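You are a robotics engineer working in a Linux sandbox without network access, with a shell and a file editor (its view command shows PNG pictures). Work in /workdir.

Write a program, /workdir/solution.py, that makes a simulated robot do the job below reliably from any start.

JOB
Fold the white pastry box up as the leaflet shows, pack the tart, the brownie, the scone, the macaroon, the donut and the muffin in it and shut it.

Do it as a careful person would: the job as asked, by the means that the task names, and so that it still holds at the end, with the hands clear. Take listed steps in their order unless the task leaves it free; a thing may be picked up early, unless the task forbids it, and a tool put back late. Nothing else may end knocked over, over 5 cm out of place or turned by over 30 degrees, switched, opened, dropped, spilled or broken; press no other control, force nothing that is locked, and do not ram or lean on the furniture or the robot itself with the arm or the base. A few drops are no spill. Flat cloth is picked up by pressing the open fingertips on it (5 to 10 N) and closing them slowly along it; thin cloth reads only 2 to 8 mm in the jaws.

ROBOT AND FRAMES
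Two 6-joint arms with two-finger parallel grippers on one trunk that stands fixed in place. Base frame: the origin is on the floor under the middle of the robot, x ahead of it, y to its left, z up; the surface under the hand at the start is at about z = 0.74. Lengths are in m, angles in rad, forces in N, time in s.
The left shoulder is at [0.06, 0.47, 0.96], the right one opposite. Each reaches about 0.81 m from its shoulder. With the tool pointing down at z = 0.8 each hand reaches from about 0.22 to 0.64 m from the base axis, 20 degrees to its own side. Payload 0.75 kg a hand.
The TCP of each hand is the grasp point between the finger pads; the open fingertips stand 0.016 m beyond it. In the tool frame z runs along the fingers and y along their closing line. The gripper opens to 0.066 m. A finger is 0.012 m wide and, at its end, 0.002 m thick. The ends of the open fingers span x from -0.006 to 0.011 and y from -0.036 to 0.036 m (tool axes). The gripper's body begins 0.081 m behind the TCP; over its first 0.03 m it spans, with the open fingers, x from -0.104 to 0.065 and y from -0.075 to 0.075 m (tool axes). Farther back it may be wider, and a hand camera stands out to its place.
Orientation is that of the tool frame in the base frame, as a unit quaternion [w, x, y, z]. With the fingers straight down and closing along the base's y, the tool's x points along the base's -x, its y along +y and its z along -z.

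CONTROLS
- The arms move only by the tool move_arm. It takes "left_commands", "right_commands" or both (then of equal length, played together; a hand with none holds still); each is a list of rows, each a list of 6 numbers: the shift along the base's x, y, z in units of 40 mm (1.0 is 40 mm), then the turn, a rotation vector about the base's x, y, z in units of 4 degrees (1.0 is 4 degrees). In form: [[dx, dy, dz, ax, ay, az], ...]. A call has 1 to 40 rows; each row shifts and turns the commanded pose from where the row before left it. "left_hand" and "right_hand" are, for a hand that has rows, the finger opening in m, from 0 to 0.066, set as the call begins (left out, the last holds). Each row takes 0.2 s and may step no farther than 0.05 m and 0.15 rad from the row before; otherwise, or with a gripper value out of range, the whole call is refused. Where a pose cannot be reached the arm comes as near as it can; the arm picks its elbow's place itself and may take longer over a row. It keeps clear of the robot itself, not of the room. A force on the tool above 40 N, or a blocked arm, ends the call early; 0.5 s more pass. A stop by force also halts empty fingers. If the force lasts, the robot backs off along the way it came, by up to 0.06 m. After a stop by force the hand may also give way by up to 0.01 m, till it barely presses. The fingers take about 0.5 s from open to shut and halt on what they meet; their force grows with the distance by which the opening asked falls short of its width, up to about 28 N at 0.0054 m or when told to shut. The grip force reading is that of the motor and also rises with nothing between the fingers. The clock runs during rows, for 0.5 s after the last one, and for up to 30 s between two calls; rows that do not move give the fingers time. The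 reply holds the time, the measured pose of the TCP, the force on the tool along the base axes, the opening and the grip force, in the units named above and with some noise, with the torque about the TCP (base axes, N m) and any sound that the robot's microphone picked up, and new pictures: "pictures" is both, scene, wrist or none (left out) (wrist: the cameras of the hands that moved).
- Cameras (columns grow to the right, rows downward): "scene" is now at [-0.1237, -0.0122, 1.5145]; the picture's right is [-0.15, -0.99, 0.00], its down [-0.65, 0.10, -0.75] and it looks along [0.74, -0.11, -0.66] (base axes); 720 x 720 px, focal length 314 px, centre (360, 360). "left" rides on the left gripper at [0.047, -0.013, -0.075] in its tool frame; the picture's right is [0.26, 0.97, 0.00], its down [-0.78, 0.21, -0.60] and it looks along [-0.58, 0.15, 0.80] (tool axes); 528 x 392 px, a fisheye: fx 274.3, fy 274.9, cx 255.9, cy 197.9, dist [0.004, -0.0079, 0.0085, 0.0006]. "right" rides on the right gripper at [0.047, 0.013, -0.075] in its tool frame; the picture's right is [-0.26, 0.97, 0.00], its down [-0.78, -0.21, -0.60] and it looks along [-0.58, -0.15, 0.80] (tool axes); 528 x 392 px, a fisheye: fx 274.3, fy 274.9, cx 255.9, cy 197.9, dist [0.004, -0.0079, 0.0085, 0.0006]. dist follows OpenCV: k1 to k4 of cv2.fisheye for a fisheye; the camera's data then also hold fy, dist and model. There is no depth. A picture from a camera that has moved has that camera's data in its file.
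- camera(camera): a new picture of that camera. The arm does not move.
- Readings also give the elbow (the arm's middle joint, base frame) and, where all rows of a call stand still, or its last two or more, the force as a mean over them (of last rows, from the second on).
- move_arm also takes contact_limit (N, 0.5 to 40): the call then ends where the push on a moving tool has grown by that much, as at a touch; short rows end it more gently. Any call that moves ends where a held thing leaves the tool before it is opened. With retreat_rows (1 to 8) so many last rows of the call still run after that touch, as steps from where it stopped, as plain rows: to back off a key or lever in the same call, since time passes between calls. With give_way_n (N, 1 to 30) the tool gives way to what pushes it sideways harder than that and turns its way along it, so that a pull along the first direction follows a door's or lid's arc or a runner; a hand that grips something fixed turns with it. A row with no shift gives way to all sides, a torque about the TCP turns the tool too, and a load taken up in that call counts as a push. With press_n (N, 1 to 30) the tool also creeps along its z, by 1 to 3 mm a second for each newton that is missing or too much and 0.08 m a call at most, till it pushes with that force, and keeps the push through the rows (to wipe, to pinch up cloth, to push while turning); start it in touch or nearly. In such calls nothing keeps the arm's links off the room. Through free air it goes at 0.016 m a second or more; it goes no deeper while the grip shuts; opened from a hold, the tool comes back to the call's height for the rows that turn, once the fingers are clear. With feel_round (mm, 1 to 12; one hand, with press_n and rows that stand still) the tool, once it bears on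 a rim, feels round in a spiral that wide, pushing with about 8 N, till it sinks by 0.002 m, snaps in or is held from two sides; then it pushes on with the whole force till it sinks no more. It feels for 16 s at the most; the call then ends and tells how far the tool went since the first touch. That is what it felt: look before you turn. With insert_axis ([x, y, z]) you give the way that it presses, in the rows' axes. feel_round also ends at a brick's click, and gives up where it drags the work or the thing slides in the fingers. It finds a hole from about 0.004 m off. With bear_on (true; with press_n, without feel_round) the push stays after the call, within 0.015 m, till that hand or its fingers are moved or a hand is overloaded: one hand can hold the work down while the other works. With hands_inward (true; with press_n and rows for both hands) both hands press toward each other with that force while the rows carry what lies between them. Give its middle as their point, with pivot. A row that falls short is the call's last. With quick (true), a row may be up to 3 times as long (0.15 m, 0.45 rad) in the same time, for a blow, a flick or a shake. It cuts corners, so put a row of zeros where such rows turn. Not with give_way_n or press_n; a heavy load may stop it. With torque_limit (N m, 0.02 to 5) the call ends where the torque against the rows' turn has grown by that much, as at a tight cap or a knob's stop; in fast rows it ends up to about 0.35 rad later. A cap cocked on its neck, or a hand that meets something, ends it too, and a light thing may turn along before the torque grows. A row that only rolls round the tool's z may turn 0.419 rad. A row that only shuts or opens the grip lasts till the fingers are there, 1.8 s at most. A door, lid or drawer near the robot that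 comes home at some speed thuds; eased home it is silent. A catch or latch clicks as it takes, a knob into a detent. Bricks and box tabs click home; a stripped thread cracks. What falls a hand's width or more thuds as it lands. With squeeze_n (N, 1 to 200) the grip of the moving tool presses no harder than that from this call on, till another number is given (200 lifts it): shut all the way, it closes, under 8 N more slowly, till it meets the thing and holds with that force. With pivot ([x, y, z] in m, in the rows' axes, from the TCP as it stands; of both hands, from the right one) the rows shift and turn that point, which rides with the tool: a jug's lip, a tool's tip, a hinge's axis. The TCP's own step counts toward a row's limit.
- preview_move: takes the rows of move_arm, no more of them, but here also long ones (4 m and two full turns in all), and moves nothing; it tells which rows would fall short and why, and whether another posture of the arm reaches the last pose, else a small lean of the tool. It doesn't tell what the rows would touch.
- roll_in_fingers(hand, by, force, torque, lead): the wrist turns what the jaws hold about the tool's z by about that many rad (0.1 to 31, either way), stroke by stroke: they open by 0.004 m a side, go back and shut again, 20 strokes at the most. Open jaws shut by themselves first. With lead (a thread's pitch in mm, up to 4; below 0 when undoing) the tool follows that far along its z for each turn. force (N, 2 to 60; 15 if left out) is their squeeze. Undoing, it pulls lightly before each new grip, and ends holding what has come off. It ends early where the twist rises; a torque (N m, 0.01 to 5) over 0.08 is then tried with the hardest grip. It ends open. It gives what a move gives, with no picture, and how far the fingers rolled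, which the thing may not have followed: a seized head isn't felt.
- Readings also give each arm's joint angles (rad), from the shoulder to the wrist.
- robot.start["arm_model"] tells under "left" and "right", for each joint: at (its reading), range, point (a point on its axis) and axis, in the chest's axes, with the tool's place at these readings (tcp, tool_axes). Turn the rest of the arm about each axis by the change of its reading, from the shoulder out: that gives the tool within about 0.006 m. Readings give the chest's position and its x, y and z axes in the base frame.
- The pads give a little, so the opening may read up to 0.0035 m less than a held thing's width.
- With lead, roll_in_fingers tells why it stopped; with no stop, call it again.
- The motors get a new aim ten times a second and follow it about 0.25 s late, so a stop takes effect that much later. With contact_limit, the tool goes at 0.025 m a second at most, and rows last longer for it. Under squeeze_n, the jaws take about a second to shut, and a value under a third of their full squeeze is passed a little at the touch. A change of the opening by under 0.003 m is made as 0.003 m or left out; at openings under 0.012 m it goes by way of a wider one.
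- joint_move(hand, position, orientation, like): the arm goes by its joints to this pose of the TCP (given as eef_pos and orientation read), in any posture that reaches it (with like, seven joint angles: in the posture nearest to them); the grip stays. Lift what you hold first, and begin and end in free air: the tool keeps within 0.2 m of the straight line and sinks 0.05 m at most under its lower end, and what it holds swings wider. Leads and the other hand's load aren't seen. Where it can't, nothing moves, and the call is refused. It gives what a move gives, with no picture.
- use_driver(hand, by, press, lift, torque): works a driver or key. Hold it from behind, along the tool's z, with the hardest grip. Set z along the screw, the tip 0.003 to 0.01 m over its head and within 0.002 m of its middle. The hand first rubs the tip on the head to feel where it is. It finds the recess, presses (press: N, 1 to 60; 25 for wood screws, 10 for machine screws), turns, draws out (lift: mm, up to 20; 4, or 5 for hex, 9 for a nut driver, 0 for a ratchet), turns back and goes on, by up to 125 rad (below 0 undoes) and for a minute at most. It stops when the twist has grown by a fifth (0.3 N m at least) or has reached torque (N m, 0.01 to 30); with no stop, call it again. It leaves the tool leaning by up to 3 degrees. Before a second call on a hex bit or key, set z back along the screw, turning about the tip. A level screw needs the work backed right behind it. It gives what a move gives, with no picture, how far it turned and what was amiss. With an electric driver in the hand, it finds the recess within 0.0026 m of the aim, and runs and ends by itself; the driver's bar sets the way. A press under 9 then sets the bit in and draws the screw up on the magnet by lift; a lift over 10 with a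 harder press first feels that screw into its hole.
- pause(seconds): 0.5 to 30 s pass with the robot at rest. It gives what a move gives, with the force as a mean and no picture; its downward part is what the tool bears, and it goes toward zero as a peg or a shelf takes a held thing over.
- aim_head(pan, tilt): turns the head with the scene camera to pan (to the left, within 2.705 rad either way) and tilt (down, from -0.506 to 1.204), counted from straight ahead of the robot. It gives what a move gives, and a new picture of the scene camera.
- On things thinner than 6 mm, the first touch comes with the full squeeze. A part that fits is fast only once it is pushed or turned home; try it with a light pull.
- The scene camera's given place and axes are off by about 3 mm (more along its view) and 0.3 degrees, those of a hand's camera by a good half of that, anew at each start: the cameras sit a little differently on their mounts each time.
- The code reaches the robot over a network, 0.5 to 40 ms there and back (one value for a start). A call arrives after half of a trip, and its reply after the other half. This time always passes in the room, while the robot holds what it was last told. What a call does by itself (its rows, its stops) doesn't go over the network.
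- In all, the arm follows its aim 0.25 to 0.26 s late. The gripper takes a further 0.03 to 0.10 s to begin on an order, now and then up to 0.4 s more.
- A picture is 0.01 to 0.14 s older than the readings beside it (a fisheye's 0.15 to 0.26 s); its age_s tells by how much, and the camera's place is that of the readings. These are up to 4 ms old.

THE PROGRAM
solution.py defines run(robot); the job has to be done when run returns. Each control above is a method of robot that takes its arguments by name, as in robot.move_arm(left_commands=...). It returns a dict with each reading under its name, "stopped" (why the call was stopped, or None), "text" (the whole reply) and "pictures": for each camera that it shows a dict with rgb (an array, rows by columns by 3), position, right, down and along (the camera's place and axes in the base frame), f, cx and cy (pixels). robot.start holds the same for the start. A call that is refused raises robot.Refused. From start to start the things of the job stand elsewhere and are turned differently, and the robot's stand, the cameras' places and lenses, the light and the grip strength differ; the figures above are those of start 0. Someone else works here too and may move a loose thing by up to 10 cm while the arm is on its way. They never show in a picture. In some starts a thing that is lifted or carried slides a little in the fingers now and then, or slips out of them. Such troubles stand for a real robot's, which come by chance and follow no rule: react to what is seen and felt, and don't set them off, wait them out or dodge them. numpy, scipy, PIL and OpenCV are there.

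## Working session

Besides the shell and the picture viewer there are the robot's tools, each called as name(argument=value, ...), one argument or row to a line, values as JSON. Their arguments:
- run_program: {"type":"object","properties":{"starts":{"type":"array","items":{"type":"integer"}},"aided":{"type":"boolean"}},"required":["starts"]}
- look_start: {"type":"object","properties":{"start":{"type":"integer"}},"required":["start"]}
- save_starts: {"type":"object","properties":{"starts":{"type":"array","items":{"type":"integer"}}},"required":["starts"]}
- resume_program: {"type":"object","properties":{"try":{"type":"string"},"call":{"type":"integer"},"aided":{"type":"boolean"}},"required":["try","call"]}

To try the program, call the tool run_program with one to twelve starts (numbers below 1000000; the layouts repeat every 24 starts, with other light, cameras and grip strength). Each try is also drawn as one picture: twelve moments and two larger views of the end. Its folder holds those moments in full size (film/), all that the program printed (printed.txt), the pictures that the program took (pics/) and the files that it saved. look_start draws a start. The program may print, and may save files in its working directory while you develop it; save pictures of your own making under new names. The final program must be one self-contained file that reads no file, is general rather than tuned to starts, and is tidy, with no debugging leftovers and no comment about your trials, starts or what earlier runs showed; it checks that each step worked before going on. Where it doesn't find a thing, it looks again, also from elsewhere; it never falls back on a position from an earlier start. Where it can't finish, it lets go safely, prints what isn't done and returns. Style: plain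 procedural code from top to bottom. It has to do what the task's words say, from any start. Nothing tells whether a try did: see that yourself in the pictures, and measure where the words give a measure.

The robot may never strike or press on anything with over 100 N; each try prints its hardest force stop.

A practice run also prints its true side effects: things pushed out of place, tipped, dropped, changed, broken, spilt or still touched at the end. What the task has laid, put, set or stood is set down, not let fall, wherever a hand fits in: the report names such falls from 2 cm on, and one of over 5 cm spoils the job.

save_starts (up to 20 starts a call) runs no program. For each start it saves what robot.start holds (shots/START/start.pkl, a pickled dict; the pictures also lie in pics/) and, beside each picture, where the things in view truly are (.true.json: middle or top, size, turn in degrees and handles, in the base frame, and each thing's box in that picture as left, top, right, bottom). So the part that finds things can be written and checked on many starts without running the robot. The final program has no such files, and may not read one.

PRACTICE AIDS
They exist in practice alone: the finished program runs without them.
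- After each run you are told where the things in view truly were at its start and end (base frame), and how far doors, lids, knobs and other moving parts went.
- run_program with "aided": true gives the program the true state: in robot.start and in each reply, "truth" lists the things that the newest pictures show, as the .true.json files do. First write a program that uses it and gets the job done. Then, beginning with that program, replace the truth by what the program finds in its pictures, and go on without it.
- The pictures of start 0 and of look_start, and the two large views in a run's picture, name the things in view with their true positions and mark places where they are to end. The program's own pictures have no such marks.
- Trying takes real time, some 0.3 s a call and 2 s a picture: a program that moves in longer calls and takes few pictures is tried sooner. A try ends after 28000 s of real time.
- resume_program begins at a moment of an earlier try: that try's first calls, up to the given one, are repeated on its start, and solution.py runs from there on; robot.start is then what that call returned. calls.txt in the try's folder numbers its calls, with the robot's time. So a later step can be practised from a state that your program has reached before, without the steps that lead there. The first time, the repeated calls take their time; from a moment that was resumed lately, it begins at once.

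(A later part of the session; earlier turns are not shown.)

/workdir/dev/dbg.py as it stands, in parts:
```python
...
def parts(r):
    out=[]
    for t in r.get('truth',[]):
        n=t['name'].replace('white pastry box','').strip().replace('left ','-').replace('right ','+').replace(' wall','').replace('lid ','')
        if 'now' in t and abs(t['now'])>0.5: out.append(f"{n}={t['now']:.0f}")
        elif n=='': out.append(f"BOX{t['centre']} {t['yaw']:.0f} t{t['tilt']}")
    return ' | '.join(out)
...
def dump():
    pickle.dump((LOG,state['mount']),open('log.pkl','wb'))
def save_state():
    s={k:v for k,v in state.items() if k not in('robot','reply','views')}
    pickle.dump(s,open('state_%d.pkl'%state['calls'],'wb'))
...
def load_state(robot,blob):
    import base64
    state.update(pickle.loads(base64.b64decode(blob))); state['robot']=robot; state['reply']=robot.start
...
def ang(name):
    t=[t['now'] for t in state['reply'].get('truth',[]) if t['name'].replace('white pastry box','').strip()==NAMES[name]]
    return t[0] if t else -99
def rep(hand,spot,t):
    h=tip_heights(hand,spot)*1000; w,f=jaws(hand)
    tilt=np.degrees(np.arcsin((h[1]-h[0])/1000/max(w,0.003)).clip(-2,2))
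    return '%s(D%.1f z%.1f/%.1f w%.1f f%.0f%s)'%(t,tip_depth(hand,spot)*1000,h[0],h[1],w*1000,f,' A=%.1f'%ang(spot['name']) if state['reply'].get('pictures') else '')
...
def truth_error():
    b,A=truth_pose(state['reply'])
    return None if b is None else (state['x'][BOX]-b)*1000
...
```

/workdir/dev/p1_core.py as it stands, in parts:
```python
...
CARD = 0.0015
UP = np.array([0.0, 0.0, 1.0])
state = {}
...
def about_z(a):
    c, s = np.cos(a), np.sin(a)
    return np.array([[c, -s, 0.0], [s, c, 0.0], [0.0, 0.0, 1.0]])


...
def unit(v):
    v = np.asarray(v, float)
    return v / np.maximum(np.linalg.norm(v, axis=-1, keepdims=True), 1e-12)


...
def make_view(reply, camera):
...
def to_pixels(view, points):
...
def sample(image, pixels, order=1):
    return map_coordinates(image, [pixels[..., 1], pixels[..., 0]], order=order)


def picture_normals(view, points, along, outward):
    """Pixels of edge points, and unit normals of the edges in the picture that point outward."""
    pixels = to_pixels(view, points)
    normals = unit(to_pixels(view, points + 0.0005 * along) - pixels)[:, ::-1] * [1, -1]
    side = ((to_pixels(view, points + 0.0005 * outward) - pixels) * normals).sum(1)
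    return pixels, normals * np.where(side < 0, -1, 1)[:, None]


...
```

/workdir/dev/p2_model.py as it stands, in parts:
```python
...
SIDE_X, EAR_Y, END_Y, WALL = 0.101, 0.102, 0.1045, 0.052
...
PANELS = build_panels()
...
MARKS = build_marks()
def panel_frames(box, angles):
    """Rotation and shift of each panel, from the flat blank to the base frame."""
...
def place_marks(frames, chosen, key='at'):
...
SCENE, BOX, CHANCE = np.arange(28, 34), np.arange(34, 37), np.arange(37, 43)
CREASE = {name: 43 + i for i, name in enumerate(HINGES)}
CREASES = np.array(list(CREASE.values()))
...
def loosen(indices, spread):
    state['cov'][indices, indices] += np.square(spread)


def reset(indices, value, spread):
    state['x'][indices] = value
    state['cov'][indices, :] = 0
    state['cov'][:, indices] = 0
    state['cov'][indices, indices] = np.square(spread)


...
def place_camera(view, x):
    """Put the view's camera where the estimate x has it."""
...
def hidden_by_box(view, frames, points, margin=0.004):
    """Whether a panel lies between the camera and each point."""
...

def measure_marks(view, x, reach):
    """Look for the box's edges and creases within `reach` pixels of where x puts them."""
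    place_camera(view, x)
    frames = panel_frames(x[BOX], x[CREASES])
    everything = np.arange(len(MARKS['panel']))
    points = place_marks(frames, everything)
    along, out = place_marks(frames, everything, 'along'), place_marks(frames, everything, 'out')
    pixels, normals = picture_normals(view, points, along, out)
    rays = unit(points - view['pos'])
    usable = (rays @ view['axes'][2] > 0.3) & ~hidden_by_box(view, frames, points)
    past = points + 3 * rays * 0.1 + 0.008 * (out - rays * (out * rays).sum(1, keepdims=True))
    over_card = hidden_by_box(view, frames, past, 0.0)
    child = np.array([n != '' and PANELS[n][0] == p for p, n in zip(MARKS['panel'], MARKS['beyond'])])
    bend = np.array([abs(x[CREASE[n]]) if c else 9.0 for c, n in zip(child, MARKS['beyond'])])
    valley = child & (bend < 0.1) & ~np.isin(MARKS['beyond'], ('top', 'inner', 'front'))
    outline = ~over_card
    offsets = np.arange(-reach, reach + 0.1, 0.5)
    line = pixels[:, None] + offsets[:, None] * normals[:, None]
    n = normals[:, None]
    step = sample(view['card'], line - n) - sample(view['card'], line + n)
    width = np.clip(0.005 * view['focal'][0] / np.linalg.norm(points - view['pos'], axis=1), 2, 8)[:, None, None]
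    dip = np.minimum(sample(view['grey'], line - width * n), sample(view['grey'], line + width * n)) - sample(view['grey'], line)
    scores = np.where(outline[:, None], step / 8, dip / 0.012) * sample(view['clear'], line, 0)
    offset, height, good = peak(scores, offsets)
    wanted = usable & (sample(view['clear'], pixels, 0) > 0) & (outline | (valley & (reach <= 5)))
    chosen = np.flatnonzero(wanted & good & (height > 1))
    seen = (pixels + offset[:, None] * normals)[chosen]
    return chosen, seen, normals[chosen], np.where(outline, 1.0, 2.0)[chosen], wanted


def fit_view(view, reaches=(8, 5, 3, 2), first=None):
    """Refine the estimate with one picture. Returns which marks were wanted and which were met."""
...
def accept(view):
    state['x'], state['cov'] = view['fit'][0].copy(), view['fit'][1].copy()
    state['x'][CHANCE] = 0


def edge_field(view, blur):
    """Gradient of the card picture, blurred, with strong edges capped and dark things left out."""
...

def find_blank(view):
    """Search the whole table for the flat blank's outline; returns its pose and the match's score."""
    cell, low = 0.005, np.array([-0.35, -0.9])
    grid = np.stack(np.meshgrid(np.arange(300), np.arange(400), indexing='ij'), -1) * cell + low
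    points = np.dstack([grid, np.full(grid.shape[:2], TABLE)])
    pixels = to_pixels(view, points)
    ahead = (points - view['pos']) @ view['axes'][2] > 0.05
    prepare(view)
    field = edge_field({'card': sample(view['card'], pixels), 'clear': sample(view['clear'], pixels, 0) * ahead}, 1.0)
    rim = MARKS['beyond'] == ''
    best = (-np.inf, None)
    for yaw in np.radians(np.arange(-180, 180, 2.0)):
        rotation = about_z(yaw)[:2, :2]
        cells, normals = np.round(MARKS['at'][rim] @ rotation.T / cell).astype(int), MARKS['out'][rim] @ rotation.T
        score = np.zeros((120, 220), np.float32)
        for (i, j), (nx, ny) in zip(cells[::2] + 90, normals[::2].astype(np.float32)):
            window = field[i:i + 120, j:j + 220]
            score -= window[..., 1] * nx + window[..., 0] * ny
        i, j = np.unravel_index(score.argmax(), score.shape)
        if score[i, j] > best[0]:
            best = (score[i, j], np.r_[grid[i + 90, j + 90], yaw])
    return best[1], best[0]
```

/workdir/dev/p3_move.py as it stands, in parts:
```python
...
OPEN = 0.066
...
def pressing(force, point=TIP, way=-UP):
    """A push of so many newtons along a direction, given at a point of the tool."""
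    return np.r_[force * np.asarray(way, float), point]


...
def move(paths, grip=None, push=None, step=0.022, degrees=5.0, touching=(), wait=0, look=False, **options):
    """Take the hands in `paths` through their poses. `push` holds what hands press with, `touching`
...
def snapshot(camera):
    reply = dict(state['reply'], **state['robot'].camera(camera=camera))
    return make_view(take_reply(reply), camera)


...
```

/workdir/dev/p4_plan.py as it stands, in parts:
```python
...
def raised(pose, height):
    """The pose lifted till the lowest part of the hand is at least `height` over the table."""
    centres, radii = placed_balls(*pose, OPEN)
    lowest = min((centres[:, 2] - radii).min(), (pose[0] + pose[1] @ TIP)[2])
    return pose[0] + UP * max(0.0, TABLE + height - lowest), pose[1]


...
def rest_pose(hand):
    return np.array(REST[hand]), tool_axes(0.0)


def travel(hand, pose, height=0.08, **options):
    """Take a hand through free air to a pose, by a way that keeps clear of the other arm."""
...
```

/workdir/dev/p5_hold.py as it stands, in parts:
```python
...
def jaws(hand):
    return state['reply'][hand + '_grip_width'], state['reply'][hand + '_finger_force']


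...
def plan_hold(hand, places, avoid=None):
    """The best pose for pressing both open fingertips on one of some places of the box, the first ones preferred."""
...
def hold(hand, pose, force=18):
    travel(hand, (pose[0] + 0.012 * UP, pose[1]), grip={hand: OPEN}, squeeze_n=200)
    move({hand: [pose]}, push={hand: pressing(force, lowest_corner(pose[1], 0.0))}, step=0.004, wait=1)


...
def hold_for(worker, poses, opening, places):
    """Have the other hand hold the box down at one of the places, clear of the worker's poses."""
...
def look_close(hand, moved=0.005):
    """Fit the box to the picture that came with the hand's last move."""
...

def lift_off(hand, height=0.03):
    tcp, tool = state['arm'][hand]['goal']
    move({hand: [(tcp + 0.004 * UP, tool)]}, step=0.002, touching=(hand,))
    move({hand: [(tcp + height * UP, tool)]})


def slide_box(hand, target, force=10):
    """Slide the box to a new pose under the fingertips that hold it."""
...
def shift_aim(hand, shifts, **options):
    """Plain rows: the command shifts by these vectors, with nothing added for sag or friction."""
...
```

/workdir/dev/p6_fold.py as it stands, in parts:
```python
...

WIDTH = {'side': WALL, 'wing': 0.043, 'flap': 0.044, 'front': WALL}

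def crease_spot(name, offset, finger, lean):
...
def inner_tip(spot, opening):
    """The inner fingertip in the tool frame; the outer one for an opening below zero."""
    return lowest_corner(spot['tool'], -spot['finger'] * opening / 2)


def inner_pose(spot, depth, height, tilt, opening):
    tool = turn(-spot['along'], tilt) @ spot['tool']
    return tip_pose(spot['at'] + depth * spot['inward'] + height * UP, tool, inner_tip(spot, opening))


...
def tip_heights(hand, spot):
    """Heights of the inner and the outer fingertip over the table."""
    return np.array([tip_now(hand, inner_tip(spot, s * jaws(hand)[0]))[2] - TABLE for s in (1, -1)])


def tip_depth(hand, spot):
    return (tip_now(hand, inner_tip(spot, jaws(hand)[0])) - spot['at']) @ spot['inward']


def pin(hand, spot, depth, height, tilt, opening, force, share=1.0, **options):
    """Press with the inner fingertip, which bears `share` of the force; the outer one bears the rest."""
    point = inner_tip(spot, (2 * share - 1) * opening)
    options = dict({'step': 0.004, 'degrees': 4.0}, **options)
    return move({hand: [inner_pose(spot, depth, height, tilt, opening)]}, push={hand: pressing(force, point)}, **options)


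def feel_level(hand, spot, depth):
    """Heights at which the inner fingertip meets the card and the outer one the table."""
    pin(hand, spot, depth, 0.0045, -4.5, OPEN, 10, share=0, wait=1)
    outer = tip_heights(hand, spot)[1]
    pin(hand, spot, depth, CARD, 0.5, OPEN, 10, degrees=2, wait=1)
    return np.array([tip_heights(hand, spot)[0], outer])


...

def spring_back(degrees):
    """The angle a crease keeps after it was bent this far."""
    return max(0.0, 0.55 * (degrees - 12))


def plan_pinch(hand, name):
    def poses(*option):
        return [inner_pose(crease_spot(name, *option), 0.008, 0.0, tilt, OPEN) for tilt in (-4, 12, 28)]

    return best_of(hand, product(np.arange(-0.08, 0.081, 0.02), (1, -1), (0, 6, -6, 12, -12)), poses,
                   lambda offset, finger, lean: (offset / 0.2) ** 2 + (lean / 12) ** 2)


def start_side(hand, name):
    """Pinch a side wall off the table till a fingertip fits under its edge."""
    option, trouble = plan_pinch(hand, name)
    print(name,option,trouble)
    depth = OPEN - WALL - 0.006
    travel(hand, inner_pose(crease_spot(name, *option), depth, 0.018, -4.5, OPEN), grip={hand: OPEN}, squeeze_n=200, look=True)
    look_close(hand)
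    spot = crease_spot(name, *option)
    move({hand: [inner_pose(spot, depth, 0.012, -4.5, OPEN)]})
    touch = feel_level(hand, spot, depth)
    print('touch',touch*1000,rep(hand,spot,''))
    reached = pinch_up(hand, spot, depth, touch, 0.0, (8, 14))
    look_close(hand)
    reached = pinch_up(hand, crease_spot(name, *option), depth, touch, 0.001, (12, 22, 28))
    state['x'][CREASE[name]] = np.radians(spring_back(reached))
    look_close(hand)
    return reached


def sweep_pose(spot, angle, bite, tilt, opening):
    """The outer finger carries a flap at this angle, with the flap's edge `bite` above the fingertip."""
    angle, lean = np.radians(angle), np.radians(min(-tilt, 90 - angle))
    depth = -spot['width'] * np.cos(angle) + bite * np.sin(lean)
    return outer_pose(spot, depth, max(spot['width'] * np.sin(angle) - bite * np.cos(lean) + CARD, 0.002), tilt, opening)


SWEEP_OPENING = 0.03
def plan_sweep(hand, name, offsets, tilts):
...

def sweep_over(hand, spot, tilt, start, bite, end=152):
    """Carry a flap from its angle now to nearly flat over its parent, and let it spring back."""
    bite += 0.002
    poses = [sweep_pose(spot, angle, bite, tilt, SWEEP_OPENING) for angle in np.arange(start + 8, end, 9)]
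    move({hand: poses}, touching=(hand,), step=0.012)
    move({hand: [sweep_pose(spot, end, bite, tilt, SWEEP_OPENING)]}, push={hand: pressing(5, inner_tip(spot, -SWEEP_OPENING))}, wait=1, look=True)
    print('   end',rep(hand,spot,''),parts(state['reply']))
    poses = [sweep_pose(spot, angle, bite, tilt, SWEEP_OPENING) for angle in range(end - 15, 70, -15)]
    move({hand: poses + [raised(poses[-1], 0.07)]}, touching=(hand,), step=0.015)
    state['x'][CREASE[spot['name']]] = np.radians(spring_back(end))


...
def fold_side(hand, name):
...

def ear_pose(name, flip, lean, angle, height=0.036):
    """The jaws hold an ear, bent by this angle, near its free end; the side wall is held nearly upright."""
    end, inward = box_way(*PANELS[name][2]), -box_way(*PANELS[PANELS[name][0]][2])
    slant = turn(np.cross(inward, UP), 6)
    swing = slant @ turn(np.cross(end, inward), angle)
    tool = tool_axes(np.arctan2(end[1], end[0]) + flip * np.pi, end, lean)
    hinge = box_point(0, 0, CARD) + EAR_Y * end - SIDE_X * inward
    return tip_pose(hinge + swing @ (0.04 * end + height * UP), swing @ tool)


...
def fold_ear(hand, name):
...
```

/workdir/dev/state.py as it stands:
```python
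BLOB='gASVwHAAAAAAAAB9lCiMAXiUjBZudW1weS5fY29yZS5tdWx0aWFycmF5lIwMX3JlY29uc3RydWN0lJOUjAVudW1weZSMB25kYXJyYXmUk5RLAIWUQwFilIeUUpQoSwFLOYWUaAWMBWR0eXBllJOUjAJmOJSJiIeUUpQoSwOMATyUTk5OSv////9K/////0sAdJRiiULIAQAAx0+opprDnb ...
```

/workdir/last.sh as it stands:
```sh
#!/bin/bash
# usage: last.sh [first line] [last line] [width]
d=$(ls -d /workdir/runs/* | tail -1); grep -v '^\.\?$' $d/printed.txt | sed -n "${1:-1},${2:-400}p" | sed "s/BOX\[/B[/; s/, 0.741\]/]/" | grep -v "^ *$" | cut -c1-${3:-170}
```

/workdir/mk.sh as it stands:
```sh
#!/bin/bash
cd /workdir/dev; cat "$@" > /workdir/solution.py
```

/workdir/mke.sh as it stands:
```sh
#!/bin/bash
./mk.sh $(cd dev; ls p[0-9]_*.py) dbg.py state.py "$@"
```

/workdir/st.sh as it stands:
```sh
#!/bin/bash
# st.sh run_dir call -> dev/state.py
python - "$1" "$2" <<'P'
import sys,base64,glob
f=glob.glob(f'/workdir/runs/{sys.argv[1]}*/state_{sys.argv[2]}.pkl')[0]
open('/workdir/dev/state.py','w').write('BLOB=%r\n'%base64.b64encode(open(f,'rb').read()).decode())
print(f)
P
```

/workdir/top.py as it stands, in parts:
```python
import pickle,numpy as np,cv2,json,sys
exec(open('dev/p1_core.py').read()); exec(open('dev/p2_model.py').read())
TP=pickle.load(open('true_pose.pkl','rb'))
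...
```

```bash
cd /workdir
python - <<'P'
import re
s=open('dev/p2_model.py').read()
s=s.replace('''def find_blank(view):''','''def search_box(view, span=0.12, swing=30):
    """The estimate with the box moved to where its outline, as it is folded now, meets the picture best."""
    x = state['x'].copy()
    x[CHANCE] = 0
    place_camera(view, x)
    frames, everything = panel_frames(x[BOX], x[CREASES]), np.arange(len(MARKS['panel']))
    points, along, out = (place_marks(frames, everything, key) for key in ('at', 'along', 'out'))
    rim = np.flatnonzero(~hidden_by_box(view, frames, points) & ~backed_by_box(view, frames, points, out))[::2]
    field, middle = edge_field(view, 1.6), np.r_[x[BOX[:2]], 0]
    steps = np.arange(-span, span + 0.001, 0.006)
    shifts = np.stack(np.meshgrid(steps, steps, [0.0]), -1).reshape(-1, 3)
    best = (-np.inf, None)
    for yaw in np.radians(np.arange(-swing, swing + 0.1, 2.0)):
        spin = about_z(yaw).T
        turned = middle + (points[rim] - middle) @ spin
        normals = picture_normals(view, turned, along[rim] @ spin, out[rim] @ spin)[1]
        pixels = to_pixels(view, turned + shifts[:, None])
        score = -(sample(field[..., 0], pixels, 0) * normals[:, 0] + sample(field[..., 1], pixels, 0) * normals[:, 1]).sum(1)
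        best = max(best, (score.max(), np.r_[shifts[score.argmax(), :2], yaw]), key=lambda b: b[0])
    x[BOX] += best[1]
    return x


def find_blank(view):''')
s=s.replace('''    past = points + 3 * rays * 0.1 + 0.008 * (out - rays * (out * rays).sum(1, keepdims=True))
    over_card = hidden_by_box(view, frames, past, 0.0)
''','')
s=s.replace("outline = ~over_card","outline = ~backed_by_box(view, frames, points, out)")
s=s.replace('''def measure_marks(view, x, reach):''','''def backed_by_box(view, frames, points, out):
    """Whether the camera sees more card just outside each edge point."""
    rays = unit(points - view['pos'])
    return hidden_by_box(view, frames, points + 0.4 * rays + 0.008 * (out - rays * (out * rays).sum(1, keepdims=True)), 0.0)


def measure_marks(view, x, reach):''')
open('dev/p2_model.py','w').write(s)

s=open('dev/p5_hold.py').read()
s=s.replace('''def lift_off(''','''def look_over(moved=0.01, bent=()):
    """Fit the box, and the angles of the creases named, to a new picture of the scene camera."""
    view = snapshot('scene')
    loosen(BOX, [moved, moved, 4 * moved])
    loosen([CREASE[name] for name in bent], 0.15)
    share = fit_view(view, (8, 5, 3, 2, 2))[1]
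    if share < 0.8:
        near = view['fit']
        loosen(BOX, [0.1, 0.1, 0.4])
        wide = fit_view(view, (5, 3, 2, 2), search_box(view))[1]
        view['fit'] = view['fit'] if wide > share + 0.03 else near
        share = max(share, wide)
    accept(view)
    print(state['calls'],'over',parts(state['reply']),'share %.2f'%share,state['x'][BOX]*1000,truth_error(),[round(np.degrees(state['x'][CREASE[n]])) for n in bent])
    return share


def lift_off(''')
open('dev/p5_hold.py','w').write(s)

s=open('dev/p6_fold.py').read()
a=s.index('def feel_level'); b=s.index('def spring_back')
s=s[:a]+'''def land(hand, spot, depth):
    """Set the outer fingertip on the table with the inner one just over the card, `depth` inside the crease."""
    aim = depth
    for _ in range(3):
        move({hand: [inner_pose(spot, aim, 0.012, -4.5, OPEN)]}, step=0.004)
        pin(hand, spot, aim, 0.0045, -4.5, OPEN, 10, share=0, wait=1)
        error = tip_depth(hand, spot) - depth
        print('   land',rep(hand,spot,''))
        if abs(error) < 0.0013:
            break
        aim -= 0.8 * error
    return aim


def feel_level(hand, spot, depth):
    """Heights at which the inner fingertip meets the card and the outer one the table."""
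    outer = tip_heights(hand, spot)[1]
    pin(hand, spot, depth, CARD, 0.5, OPEN, 10, degrees=2, wait=1)
    return np.array([tip_heights(hand, spot)[0], outer])


def pinch_up(hand, spot, depth, touch, gap, tilts):
    """Pin the floor with the inner fingertip, catch the wall's edge with the outer one and tilt the hand.
    Returns the angle at which the wall was last felt between the fingers."""
    tilt = -np.degrees((touch[0] - touch[1] - gap) / OPEN) - 0.2
    for _ in range(3):
        pin(hand, spot, depth, touch[0], tilt, OPEN, 20, share=0.7 if gap else 0.5, degrees=1, wait=1)
        error = np.diff(tip_heights(hand, spot) - touch)[0] - gap
        if abs(error) < 0.0003 + gap:
            break
        tilt -= 1.3 * np.degrees(error / OPEN)
    print('   pinned',rep(hand,spot,''))
    shift_aim(hand, np.outer([1, 1, 1, 1, 0, 0], 0.001 * spot['inward']), squeeze_n=7, **{hand + '_hand': 0.03 if gap else spot['width']})
    print('   closed',rep(hand,spot,''))
    depth, reached = tip_depth(hand, spot), 0.0
    for tilt in tilts:
        pin(hand, spot, depth + 0.002, touch[0], tilt, jaws(hand)[0], 18, degrees=5)
        opening, force = jaws(hand)
        print('   tilt',tilt,rep(hand,spot,''))
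        if force < 2.5 or opening < spot['width'] - 0.002:
            break
        reached = np.degrees(np.arcsin(min((tip_heights(hand, spot)[1] - touch[1] + 2 * gap) / spot['width'], 1)))
    move({hand: [inner_pose(spot, depth, 0.008, tilt, jaws(hand)[0])]}, touching=(hand,), step=0.004, wait=1)
    move({hand: [inner_pose(spot, 0.006, 0.016, 0, OPEN)]}, grip={hand: OPEN}, squeeze_n=200, look=True)
    return reached


'''+s[b:]
a=s.index('def start_side'); b=s.index('def sweep_pose')
s=s[:a]+'''def start_side(hand, name):
    """Pinch a side wall off the table till a fingertip fits under its edge."""
    option, trouble = plan_pinch(hand, name)
    print(name,option,trouble)
    depth, most, touch = OPEN - WALL - 0.0035, 0.0, None
    travel(hand, inner_pose(crease_spot(name, *option), depth, 0.018, -4.5, OPEN), grip={hand: OPEN}, squeeze_n=200, look=True)
    for attempt in range(6):
        look_close(hand)
        spot = crease_spot(name, *option)
        if most < 17:
            aim = land(hand, spot, depth - 0.001 * (attempt % 3))
            touch = feel_level(hand, spot, aim)
            print('touch',touch*1000,rep(hand,spot,''))
            most = max(most, pinch_up(hand, spot, aim, touch, 0.0, (8, 14)))
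        else:
            most = max(most, pinch_up(hand, spot, aim, touch, 0.001, (12, 22, 28)))
        state['x'][CREASE[name]] = np.radians(spring_back(most))
        print('  most',most,ang(name))
        if most > 30:
            break
    look_close(hand)
    return most


'''+s[b:]
s=s.replace("def sweep_over(hand, spot, tilt, start, bite, end=152):","def sweep_over(hand, spot, tilt, start, bite, end=170):")
s=s.replace("state['x'][CREASE[spot['name']]] = np.radians(spring_back(end))","state['x'][CREASE[spot['name']]] = np.radians(78)")
open('dev/p6_fold.py','w').write(s)
P
cat > dev/e17.py <<'E'
def shift(hand,target):
    for k in range(3):
        d=np.r_[target[:2]-state['x'][BOX[:2]],0.15*(target[2]-state['x'][BOX[2]])]
        if np.abs(d).max()<0.01: break
        hold(hand,plan_hold(hand,[(0,0)])[0],10); slide_box(hand,np.array(target)); lift_off(hand); look_over(0.02)
def run(robot):
    load_state(robot,BLOB); look_over()
    shift('left',np.array((0.405,0.27,0.0)))
    for name in ('side-','side+'):
        print('reached',start_side('left',name)); move({'left':[raised(state['arm']['left']['goal'],0.06)]}); look_over()
    save_state()
    for name in ('side+','side-'):
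        fold_side('left',name); look_over(bent=[name]); save_state()
    for name in ('back ear-','front ear-','back ear+','front ear+'):
        fold_ear('left',name); look_over(); save_state()
    dump()
    print(' '*3500)
E
./mke.sh e17.py; ls runs | tail -8
```

```text
026_start5
027_start5
028_start5
029_start5
030_start5
031_start5
032_start5
033_start5
```

resume_program(
  try="028_start5",
  call=15,
  aided=true,
)

```text
start 5: the program ran to its end; ended at 271 s after 137 calls; force stops 0; side effects: tart box front is still touched; tart box inner is still touched; picture: runs/034_start5/film.png
truly, at the start (base frame, m): white pastry box middle [0.415, 0.226, 0.741], turned -4.0 degrees; tart middle [0.314, -0.241, 0.751], turned -155.0 degrees; white pastry box inside top [0.415, 0.227, 0.742], turned -4.0 degrees; brownie middle [0.333, -0.323, 0.751], turned -35.0 degrees; scone middle [0.337, -0.135, 0.753], turned -80.0 degrees; macaroon middle [0.547, -0.065, 0.754], turned -7.0 degrees; donut middle [0.428, -0.306, 0.75], turned 150.0 degrees; muffin middle [0.493, -0.182, 0.755], turned 65.0 degrees; white pastry box left front ear middle [0.28, 0.103, 0.741], turned to -0.0 degrees (shut 90.0, open 0.0); white pastry box front wall middle [0.406, 0.095, 0.741], turned to -0.0 degrees (shut 90.0, open 0.0); white pastry box wall top middle [0.405, 0.067, 0.741], turned to -0.0 degrees (shut 90.0, open 0.0); white pastry box inner wall middle [0.403, 0.039, 0.741], turned to -0.0 degrees (shut 90.0, open 0.0); white pastry box left side middle [0.288, 0.234, 0.741], turned to 0.0 degrees (shut 90.0, open 0.0); white pastry box right front ear middle [0.533, 0.086, 0.741], turned to -0.0 degrees (shut 90.0, open 0.0);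 white pastry box right side middle [0.542, 0.217, 0.741], turned to 0.0 degrees (shut 90.0, open 0.0); white pastry box left back ear middle [0.298, 0.364, 0.741], turned to 0.0 degrees (shut 90.0, open 0.0)
truly, at the end (base frame, m): white pastry box middle [0.412, 0.259, 0.741], turned -7.0 degrees; tart middle [0.314, -0.241, 0.751], turned -155.0 degrees; white pastry box inside top [0.412, 0.26, 0.742], turned -7.0 degrees; brownie middle [0.333, -0.323, 0.751], turned -35.0 degrees; scone middle [0.337, -0.135, 0.753], turned -80.0 degrees; macaroon middle [0.547, -0.065, 0.754], turned -7.0 degrees; muffin middle [0.493, -0.182, 0.755], turned 65.0 degrees; white pastry box wall top middle [0.393, 0.101, 0.741], turned to -0.1 degrees (shut 90.0, open 0.0); white pastry box inner wall middle [0.39, 0.073, 0.741], turned to 0.2 degrees (shut 90.0, open 0.0); white pastry box left front ear middle [0.322, 0.161, 0.771], turned to 78.3 degrees (shut 90.0, open 0.0); white pastry box front wall middle [0.397, 0.129, 0.741], turned to -0.0 degrees (shut 90.0, open 0.0); white pastry box right front ear middle [0.522, 0.113, 0.747], turned to 0.5 degrees (shut 90.0, open 0.0); white pastry box right side middle [0.538, 0.244, 0.747], turned to 13.0 degrees (shut 90.0, open 0.0); white pastry box left side middle [0.307, 0.271, 0.767], turned to 79.9 degrees (shut 90.0, open 0.0); white pastry box right back ear middle [0.552, 0.373, 0.747], turned to 0.0 degrees (shut 90.0, open 0.0); leaflet middle [0.745, 0.186, 0.873], turned -95.0 degrees
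truly, parts that move: white pastry box left front ear turns from 90 (shut) to 0 (open) degrees: -0 at the start, -41.1 to 150.1 on the way, 78.3 at the end; white pastry box front wall turns from 90 (shut) to 0 (open) degrees: -0 at the start, -0.4 to 1.1 on the way, -0 at the end; white pastry box wall top turns from 90 (shut) to 0 (open) degrees: -0 at the start, -0.3 to 0.2 on the way, -0.1 at the end; white pastry box inner wall turns from 90 (shut) to 0 (open) degrees: -0 at the start, -0.1 to 0.3 on the way, 0.2 at the end; white pastry box left side turns from 90 (shut) to 0 (open) degrees: 0 at the start, 0 to 151.8 on the way, 79.9 at the end; white pastry box right front ear turns from 90 (shut) to 0 (open) degrees: -0 at the start, -0 to 0.6 on the way, 0.5 at the end; white pastry box right side turns from 90 (shut) to 0 (open) degrees: 0 at the start, 0 to 32.2 on the way, 13 at the end; white pastry box left back ear turns from 90 (shut) to 0 (open) degrees: 0 at the start, -19.8 to 152.9 on the way, 79.9 at the end
```

```bash
cd /workdir && ./last.sh 1 140 190
```

```text
16 over B[0.434, 0.222] -4 t0 share 0.97 [431.5 228.2 -52.6] [-2.5  6.2 12.9] []
22 over B[0.413, 0.256] -4 t0 share 0.97 [410.  261.5 -65.2] [-2.9  6.1  9.9] []
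side- (np.float64(0.04000000000000002), -1, 0) 0.32204872969838144
   look 76 0.74 step [ 2.1 -0.8  4.2] vs truth [-0.7  5.2 14.6]
   land (D8.3 z6.2/1.5 w65.9 f0)
   land (D12.1 z6.7/1.6 w65.9 f0)
   land (D10.3 z6.6/1.4 w65.9 f0)
touch [3.3 1.4] (D10.0 z3.3/3.9 w65.9 f0)
   pinned (D10.0 z3.2/1.5 w65.9 f0)
   closed (D5.5 z3.2/1.6 w59.7 f6)
   tilt 8 (D5.3 z3.5/11.7 w59.4 f4)
   tilt 14 (D3.3 z3.5/16.4 w52.9 f0)
  most 11.321688465089046 0.1
   look 62 0.60 step [ -4.   -1.1 -16.8] vs truth [-0.5  2.6  9.6]
   land (D7.5 z3.1/-2.0 w65.9 f0)
   land (D11.5 z6.2/1.1 w65.9 f1)
   land (D7.9 z3.2/-1.8 w65.6 f0)
touch [ 3.  -1.8] (D8.2 z3.0/3.8 w65.1 f0)
   pinned (D8.2 z2.9/-2.2 w65.6 f0)
   closed (D7.5 z3.0/-1.9 w62.4 f6)
   tilt 8 (D5.2 z3.3/10.5 w52.4 f0)
  most 11.321688465089046 0.1
   look 42 0.40 step [0. 0. 0.] vs truth [ 1.8  1.7 15.7]
   land (D6.9 z3.1/-1.9 w65.9 f0)
   land (D9.3 z3.1/-2.1 w65.9 f0)
touch [ 3.1 -2.1] (D9.5 z3.1/3.4 w65.9 f0)
   pinned (D9.5 z2.9/-2.4 w65.9 f0)
   closed (D7.0 z3.1/-2.1 w62.1 f9)
   tilt 8 (D6.3 z3.2/11.4 w60.8 f5)
   tilt 14 (D6.3 z3.2/17.8 w60.2 f8)
  most 22.44690139455788 5.3
   look 46 0.54 step [-2.  -0.2 11.6] vs truth [-1.5  1.5 21.3]
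   pinned (D3.9 z2.7/-0.7 w64.8 f0)
   closed (D3.5 z2.8/-0.7 w56.7 f8)
   tilt 12 (D2.2 z3.3/14.3 w53.7 f7)
   tilt 22 (D2.5 z3.6/23.5 w53.2 f5)
   tilt 28 (D2.7 z3.6/28.2 w52.9 f4)
  most 38.33979708287332 12.8
   look 46 0.54 step [ 0.8 -1.5  8.5] vs truth [-2.4  0.5 25.8]
reached 38.33979708287332
68 over B[0.409, 0.257] -5 t0 | -side=13 share 0.89 [406.6 263.1 -71.7] [-2.7  5.8 11.7] []
side+ (np.float64(-0.039999999999999994), 1, 0) 0.48094178128819715
   look 43 0.55 step [ 1.5 -0.2 -5. ] vs truth [-1.   5.5  6.1]
   land (D10.9 z4.0/-1.2 w65.3 f0)
touch [ 1.3 -1.2] (D11.7 z1.3/1.8 w65.9 f0)
   pinned (D11.8 z1.4/-0.8 w65.9 f0)
   closed (D12.0 z1.2/-0.6 w63.5 f9)
   tilt 8 (D12.3 z1.3/10.0 w62.6 f6)
   tilt 14 (D11.8 z1.5/15.0 w56.7 f0)
  most 12.492358617569032 2.4
   look 50 0.62 step [-0.3 -3.  -1.7] vs truth [-0.8  2.2  4.5]
   land (D9.6 z3.8/-1.2 w65.6 f0)
touch [ 1.3 -1.2] (D9.9 z1.3/1.8 w65.9 f0)
   pinned (D10.1 z1.0/-1.4 w65.3 f0)
   closed (D8.8 z1.0/-1.4 w61.0 f6)
   tilt 8 (D9.2 z1.5/10.0 w60.2 f4)
   tilt 14 (D9.6 z1.8/16.5 w59.7 f8)
  most 19.89780498791591 4.9
   look 43 0.60 step [-3.2  1.5 -4.2] vs truth [-1.3  2.5  3.5]
   pinned (D9.3 z0.9/-0.7 w65.6 f0)
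   closed (D9.4 z1.0/-0.4 w61.0 f8)
   tilt 12 (D9.7 z1.8/14.4 w60.2 f5)
   tilt 22 (D8.9 z2.1/23.5 w57.0 f5)
   tilt 28 (D5.3 z2.3/16.9 w32.1 f0)
  most 30.804204051194894 11.6
   look 32 0.65 step [ -1.6   0.5 -13.7] vs truth [-0.8  3.9 -1.9]
reached 30.804204051194894
98 over B[0.404, 0.258] -5 t0 | +side=12 share 0.98 [401.2 263.5 -82.6] [-2.5  5.6 11. ] []
sweep side+ (0.03, -1, 10, -12) 0.3967569231993006
   hold [ -50.1 -160.2   18.4] 0.30975420680943694 0.14004632700458325
   look 73 0.71 step [ 4.3 -3.7 -4.4] vs truth [1.2 0.9 6.4]
   end (D73.0 z13.5/7.3 w30.0 f0 A=13.0) B[0.405, 0.259] -5 t0 | +side=13 | -side=13
106 over B[0.405, 0.259] -5 t0 | +side=13 | -side=13 share 0.94 [402.6 264.7 -83. ] [-2.   5.7 10.9] [75]
sweep side- (-0.06, 1, -40, -12) 0.9233464818976599
   look 10 0.77 step [0. 0. 0.] vs truth [-2.3  5.7 10. ]
   end (D64.0 z19.1/12.8 w30.8 f2 A=151.8) B[0.413, 0.257] -8 t0 | -front ear=-41 | -back ear=-20 | -side=152
112 over B[0.414, 0.257] -8 t0 | -front ear=-19 | -back ear=-6 | -side=80 share 0.85 [ 411.5  262.1 -119.4] [-2.4  5.7 12.8] [77]
ear back ear- (0, 0) 0.43261602108393693
   look 112 0.59 step [-0.   1.  -5.1] vs truth [-2.3  6.4  8.2]
  grasp (0.0011, 31.2)
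  end (0.0008, 30.8) B[0.413, 0.258] -7 t0 | -back ear=153 | -front ear=-19 | -side=85 | back=-1
120 over B[0.412, 0.258] -7 t0 | -back ear=80 | -front ear=-19 | -side=80 share 0.85 [ 410.4  263.2 -112.8] [-2.   5.4 11. ] []
ear front ear- (0, 0) 0.0
   hold [  60.1 -191.5   17.2] 0.580661673346004 0.03402993424686135
   look 23 0.46 step [1.4 1.9 6.1] vs truth [-0.5  7.2 17.1]
  grasp (0.0008, 31.0)
  end (0.0008, 30.7) B[0.412, 0.257, 0.743] -7 t1 | -front ear=150 | -side=83 | front=1 | +front ear=1 | -back ear=80 | +side=13
132 over B[0.411, 0.257] -7 t0 | -front ear=78 | -side=80 | +side=13 | -back ear=80 share 0.95 [ 409.3  262.9 -107.6] [-2.   5.5 11. ] []
ear back ear+ (1, 0) 0.0
   look 49 0.30 step [0. 0. 0.] vs truth [-2.   5.4 11.1]
  grasp (0.0, 23.8)
  end (0.0, 24.2) B[0.411, 0.257] -7 t0 | +side=13 | -front ear=78 | -back ear=80
140 over B[0.411, 0.257] -7 t0 | +side=13 | -front ear=78 | -back ear=80 share 0.95 [ 409.4  262.9 -108.5] [-1.8  5.5 10. ] []
ear front ear+ (1, 10) 0.6590770091078366
   hold [ -50.1 -160.2   18.4] 0.3476846455799685 0.05110731122821511
   look 84 0.58 step [ -1.3   0.7 -18.5] vs truth [-3.6  4.9 -9.2]
  grasp (0.0, 24.3)
  end (0.0, 24.2) B[0.412, 0.259] -7 t0 | -front ear=78 | +side=13 | -side=80
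152 over B[0.412, 0.259] -7 t0 | -front ear=78 | +side=13 | -side=80 share 0.90 [ 409.1  264.1 -108.8] [-2.8  5.4  9.7] []
```

```bash
cd /workdir && python - <<'P'
s=open('dev/p5_hold.py').read()
s=s.replace('''def look_over(''','''def family(name):
    """A panel and all that hang on it."""
    return [name] + [n for child in PANELS if PANELS[child][0] == name for n in family(child)]


def judge_crease(hand, name, candidates):
    """Which of some angles (degrees) of a crease the hand's last picture bears out."""
    view, best = make_view(state['reply'], hand), (-np.inf, None, None)
    mine = np.isin(MARKS['panel'], family(name))
    loosen(BOX, [0.005, 0.005, 0.02])
    for angle in candidates:
        reset([CREASE[name]], np.radians(angle), 0.1)
        count = fit_view(view, (12, 8, 5, 3, 2))[0]
        score = count + 2 * (view['met'] & mine).sum() - (view['wanted'] & mine).sum()
        print('   judge',name,angle,count,(view['met'] & mine).sum(),(view['wanted'] & mine).sum(),np.degrees(view['fit'][0][CREASE[name]]).round(),'true',ang(name))
        best = max(best, (score, angle, view['fit']), key=lambda b: b[0])
    accept({'fit': best[2]})
    return best[1]


def look_over(''')
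open('dev/p5_hold.py','w').write(s)
s=open('dev/p6_fold.py').read()
a=s.index('def sweep_over'); b=s.index('def ear_pose')
s=s[:a]+'''def sweep_over(hand, spot, tilt, start):
    """Get the outer finger under a wall's edge, carry the wall over till it stops, and let it spring back."""
    finger, bite = inner_tip(spot, -SWEEP_OPENING), max(0.004, WALL * np.sin(np.radians(start)))
    tcp, tool = sweep_pose(spot, start, bite, tilt, SWEEP_OPENING)
    move({hand: [(tcp - 0.009 * spot['inward'], tool)]}, push={hand: pressing(2, finger)}, step=0.006, wait=1)
    move({hand: [(tcp, tool)]}, push={hand: pressing(5, finger, spot['inward'])}, step=0.003, wait=1)
    print('   under',rep(hand,spot,''))
    poses = [sweep_pose(spot, angle, bite + 0.002, tilt, SWEEP_OPENING) for angle in np.arange(start + 8, 60, 8)]
    move({hand: poses}, push={hand: pressing(4, finger, spot['inward'])}, step=0.012)
    poses = [sweep_pose(spot, angle, 0.014, tilt, SWEEP_OPENING) for angle in range(70, 161, 10)]
    move({hand: poses}, touching=(hand,), step=0.012)
    move({hand: poses[-1:]}, push={hand: pressing(5, finger)}, wait=1)
    move({hand: poses[-2::-1] + [raised(poses[0], 0.09)]}, touching=(hand,), step=0.015, look=True)


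FRONT_HOLDS = [(x, -0.182) for x in (0, 0.03, -0.03, 0.06, -0.06)]


def fold_side(hand, name):
    option, tilt, poses = plan_sweep(hand, name, (0.0, 0.03, -0.03, 0.06, -0.06), (-18, -12))
    hold_for(hand, poses, SWEEP_OPENING, FRONT_HOLDS)
    angle = np.degrees(state['x'][CREASE[name]])
    spot = crease_spot(name, *option)
    tcp, tool = sweep_pose(spot, angle, 0.0, tilt, SWEEP_OPENING)
    travel(hand, (tcp - 0.01 * spot['inward'] + 0.012 * UP, tool), grip={hand: SWEEP_OPENING}, look=True)
    look_close(hand)
    sweep_over(hand, crease_spot(name, *option), tilt, angle)
    return judge_crease(hand, name, (angle, 45, 79)) == 79


'''+s[b:]
open('dev/p6_fold.py','w').write(s)
P
./st.sh 034 98
cat > dev/e17.py <<'E'
def run(robot):
    load_state(robot,BLOB)
    for name in ('side+','side-'):
        print(fold_side('left',name)); look_over(); save_state()
    for name in ('back ear-','front ear-','back ear+','front ear+'):
        fold_ear('left',name); look_over(); save_state()
    dump()
    print(' '*3500)
E
./mke.sh e17.py; grep -c . runs/034_start5/calls.txt; sed -n '95,99p' runs/034_start5/calls.txt | cut -c1-100
```

```text
/workdir/runs/034_start5/state_98.pkl
152
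95 149.2 s move_arm
96 151.2 s move_arm
97 152.2 s move_arm
98 152.2 s camera
99 158.1 s move_arm
```

resume_program(
  try="034_start5",
  call=98,
  aided=true,
)

```text
start 5: the program ran to its end; ended at 278 s after 58 calls; force stops 0; side effects: tart box front is still touched; tart box roll is still touched; tart box inner is still touched; picture: runs/035_start5/film.png
truly, at the start (base frame, m): white pastry box middle [0.415, 0.226, 0.741], turned -4.0 degrees; tart middle [0.314, -0.241, 0.751], turned -155.0 degrees; white pastry box inside top [0.415, 0.227, 0.742], turned -4.0 degrees; brownie middle [0.333, -0.323, 0.751], turned -35.0 degrees; scone middle [0.337, -0.135, 0.753], turned -80.0 degrees; macaroon middle [0.547, -0.065, 0.754], turned -7.0 degrees; donut middle [0.428, -0.306, 0.75], turned 150.0 degrees; muffin middle [0.493, -0.182, 0.755], turned 65.0 degrees; white pastry box left front ear middle [0.28, 0.103, 0.741], turned to -0.0 degrees (shut 90.0, open 0.0); white pastry box front wall middle [0.406, 0.095, 0.741], turned to -0.0 degrees (shut 90.0, open 0.0); white pastry box wall top middle [0.405, 0.067, 0.741], turned to -0.0 degrees (shut 90.0, open 0.0); white pastry box inner wall middle [0.403, 0.039, 0.741], turned to -0.0 degrees (shut 90.0, open 0.0); white pastry box left side middle [0.288, 0.234, 0.741], turned to 0.0 degrees (shut 90.0, open 0.0); white pastry box right front ear middle [0.533, 0.086, 0.741], turned to -0.0 degrees (shut 90.0, open 0.0); white pastry box right side middle [0.542, 0.217, 0.741], turned to 0.0 degrees (shut 90.0, open 0.0); white pastry box left back ear middle [0.298, 0.364, 0.741], turned to 0.0 degrees (shut 90.0, open 0.0)
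truly, at the end (base frame, m): white pastry box middle [0.41, 0.259, 0.741], turned -6.0 degrees; tart middle [0.314, -0.241, 0.751], turned -155.0 degrees; white pastry box inside top [0.41, 0.26, 0.742], turned -6.0 degrees; brownie middle [0.333, -0.323, 0.751], turned -35.0 degrees; scone middle [0.337, -0.135, 0.753], turned -80.0 degrees; macaroon middle [0.547, -0.065, 0.754], turned -7.0 degrees; donut middle [0.428, -0.306, 0.75], turned 150.0 degrees; muffin middle [0.493, -0.182, 0.755], turned 65.0 degrees; white pastry box inner wall middle [0.39, 0.073, 0.741], turned to -0.3 degrees (shut 90.0, open 0.0); white pastry box wall top middle [0.393, 0.101, 0.741], turned to 0.8 degrees (shut 90.0, open 0.0); white pastry box front wall middle [0.396, 0.129, 0.741], turned to -0.7 degrees (shut 90.0, open 0.0); white pastry box right front ear middle [0.477, 0.143, 0.773], turned to 78.4 degrees (shut 90.0, open 0.0); white pastry box left front ear middle [0.32, 0.16, 0.773], turned to 77.8 degrees (shut 90.0, open 0.0); white pastry box right side middle [0.517, 0.247, 0.767], turned to 75.9 degrees (shut 90.0, open 0.0); white pastry box left side middle [0.304, 0.271, 0.767], turned to 77.5 degrees (shut 90.0, open 0.0); white pastry box right back ear middle [0.502, 0.357, 0.773], turned to 79.6 degrees (shut 90.0, open 0.0)
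truly, parts that move: white pastry box left front ear turns from 90 (shut) to 0 (open) degrees: -0 at the start, -11.2 to 149.5 on the way, 77.8 at the end; white pastry box front wall turns from 90 (shut) to 0 (open) degrees: -0 at the start, -2.3 to 0.5 on the way, -0.7 at the end; white pastry box wall top turns from 90 (shut) to 0 (open) degrees: -0 at the start, -0.3 to 0.9 on the way, 0.8 at the end; white pastry box inner wall turns from 90 (shut) to 0 (open) degrees: -0 at the start, -0.3 to 1.2 on the way, -0.3 at the end; white pastry box left side turns from 90 (shut) to 0 (open) degrees: 0 at the start, 0 to 147.9 on the way, 77.5 at the end; white pastry box right front ear turns from 90 (shut) to 0 (open) degrees: -0 at the start, -5.8 to 150.7 on the way, 78.4 at the end; white pastry box right side turns from 90 (shut) to 0 (open) degrees: 0 at the start, 0 to 144.4 on the way, 75.9 at the end; white pastry box left back ear turns from 90 (shut) to 0 (open) degrees: 0 at the start, -11.3 to 152.6 on the way, 79.5 at the end
```

```bash
cd /workdir && ./last.sh 1 140 190
```

```text
sweep side+ (0.03, -1, 10, -12) 0.3967569231993006
   hold [  -0.1 -182.2   18.4] 0.3051471772651912 0.13421382929918663
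   look 72 0.69 step [ 4.3 -2.9 -3.6] vs truth [0.9 1.3 6.3]
   under (D-18.4 z8.8/2.6 w30.5 f2)
   judge side+ 10.342312228157192 168 0 18 10.0 true 75.4
   judge side+ 45 158 1 17 44.0 true 75.4
   judge side+ 79 174 19 31 80.0 true 75.4
True
108 over B[0.403, 0.261] -5 t0 | +side=75 | +front ear=-1 | +back ear=-1 | -side=13 share 0.97 [401.7 265.5 -70.2] [-1.   4.9 12.6] []
sweep side- (-0.06, 1, -40, -12) 1.060190386115823
   look 14 0.78 step [0. 0. 0.] vs truth [-1.3  4.9 12.6]
   under (D-16.6 z8.2/1.9 w30.5 f1)
   judge side- 14.486888395580326 47 0 30 14.0 true 77.0
   judge side- 45 47 0 27 45.0 true 77.0
   judge side- 79 66 19 28 79.0 true 77.0
True
116 over B[0.409, 0.26] -6 t0 | -side=77 | +front ear=-1 | +side=75 share 0.89 [408.2 265.2 -92.6] [-0.7  5.1 14. ] []
ear back ear- (0, 0) 0.4584052015941682
   look 116 0.63 step [-0.6  1.7 -5.5] vs truth [-1.5  6.8  9.6]
  grasp (0.0008, 31.0)
  end (0.0008, 30.6) B[0.408, 0.261, 0.742] -6 t0 | -back ear=153 | -side=85 | back=-1 | +front ear=-1 | +side=75
124 over B[0.407, 0.261] -6 t0 | -back ear=80 | +front ear=-1 | -side=77 share 0.91 [406.8 266.  -85. ] [-0.6  5.1 14. ] []
ear front ear- (0, 0) 0.0
   hold [  59.9 -188.5   17.2] 0.6976379130755633 0.03198125584142181
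   look 32 0.67 step [-1.5 -0.7 11.2] vs truth [-2.2  4.1 24.9]
  grasp (0.0008, 31.1)
  end (0.0008, 31.2) B[0.401, 0.259, 0.746] -4 t2 | -front ear=150 | inner=1 | -side=83 | wall top=1 | +front ear=-1 | -back ear=80 | +side=75 | back=-2
136 over B[0.401, 0.259, 0.742] -4 t0 | inner=1 | -front ear=78 | +front ear=-1 | front=-1 | -side=78 | +side=75 | -back ear=80 share 0.97 [400.  263.8 -56.4] [-1.1  5.   9.2] []
ear back ear+ (1, 0) 0.0
   look 115 0.69 step [ 5.   1.2 -0.4] vs truth [3.8 6.2 9.5]
  grasp (0.0008, 30.5)
  end (0.0008, 31.0) B[0.405, 0.26] -5 t0 | +back ear=153 | +front ear=-1 | +side=86 | -front ear=78 | -back ear=80
144 over B[0.405, 0.26] -5 t0 | +back ear=80 | +front ear=-1 | +side=76 | -front ear=78 | -back ear=80 share 0.96 [404.3 264.9 -76. ] [-0.9  4.8 10.5] []
ear front ear+ (1, 10) 0.5967856897071488
   hold [  -4.1 -184.7   17.7] 0.22530173813700094 0.05020020973851507
   look 97 0.66 step [ 3.3 -1.7  0.5] vs truth [ 2.   3.1 11.2]
  grasp (0.0008, 31.2)
  end (0.0008, 30.8) B[0.409, 0.259] -6 t0 | +front ear=151 | +side=83 | -front ear=78 | +back ear=80 | -side=78
156 over B[0.41, 0.259] -6 t0 | wall top=1 | front=-1 | +front ear=78 | -front ear=78 | +side=76 | -side=78 | +back ear=80 share 0.92 [409.2 263.1 -98.4] [-1.1  4.1 11.8] []
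```

```bash
cd /workdir && ./st.sh 035 156 && python - <<'P'
s=open('dev/p6_fold.py').read()
s=s.replace("WIDTH = {'side': WALL, 'wing': 0.043, 'flap': 0.044, 'front': WALL}","WIDTH = {'side': WALL, 'wing': 0.043, 'flap': 0.044, 'front': WALL, 'top': 0.054}")
s=s.replace("depth, most, touch = OPEN - WALL - 0.0035, 0.0, None","depth, most, touch = OPEN - WIDTH[name.rstrip('+-')] - 0.0035, 0.0, None")
open('dev/p6_fold.py','w').write(s)
P
cat > dev/e18.py <<'E'
def run(robot):
    load_state(robot,BLOB)
    lift_off('right'); travel('right',rest_pose('right'))
    print(start_side('left','top')); move({'left':[raised(state['arm']['left']['goal'],0.08)]}); look_over(); save_state()
    dump()
    print(' '*3500)
E
./mke.sh e18.py
```

```text
/workdir/runs/035_start5/state_156.pkl
```

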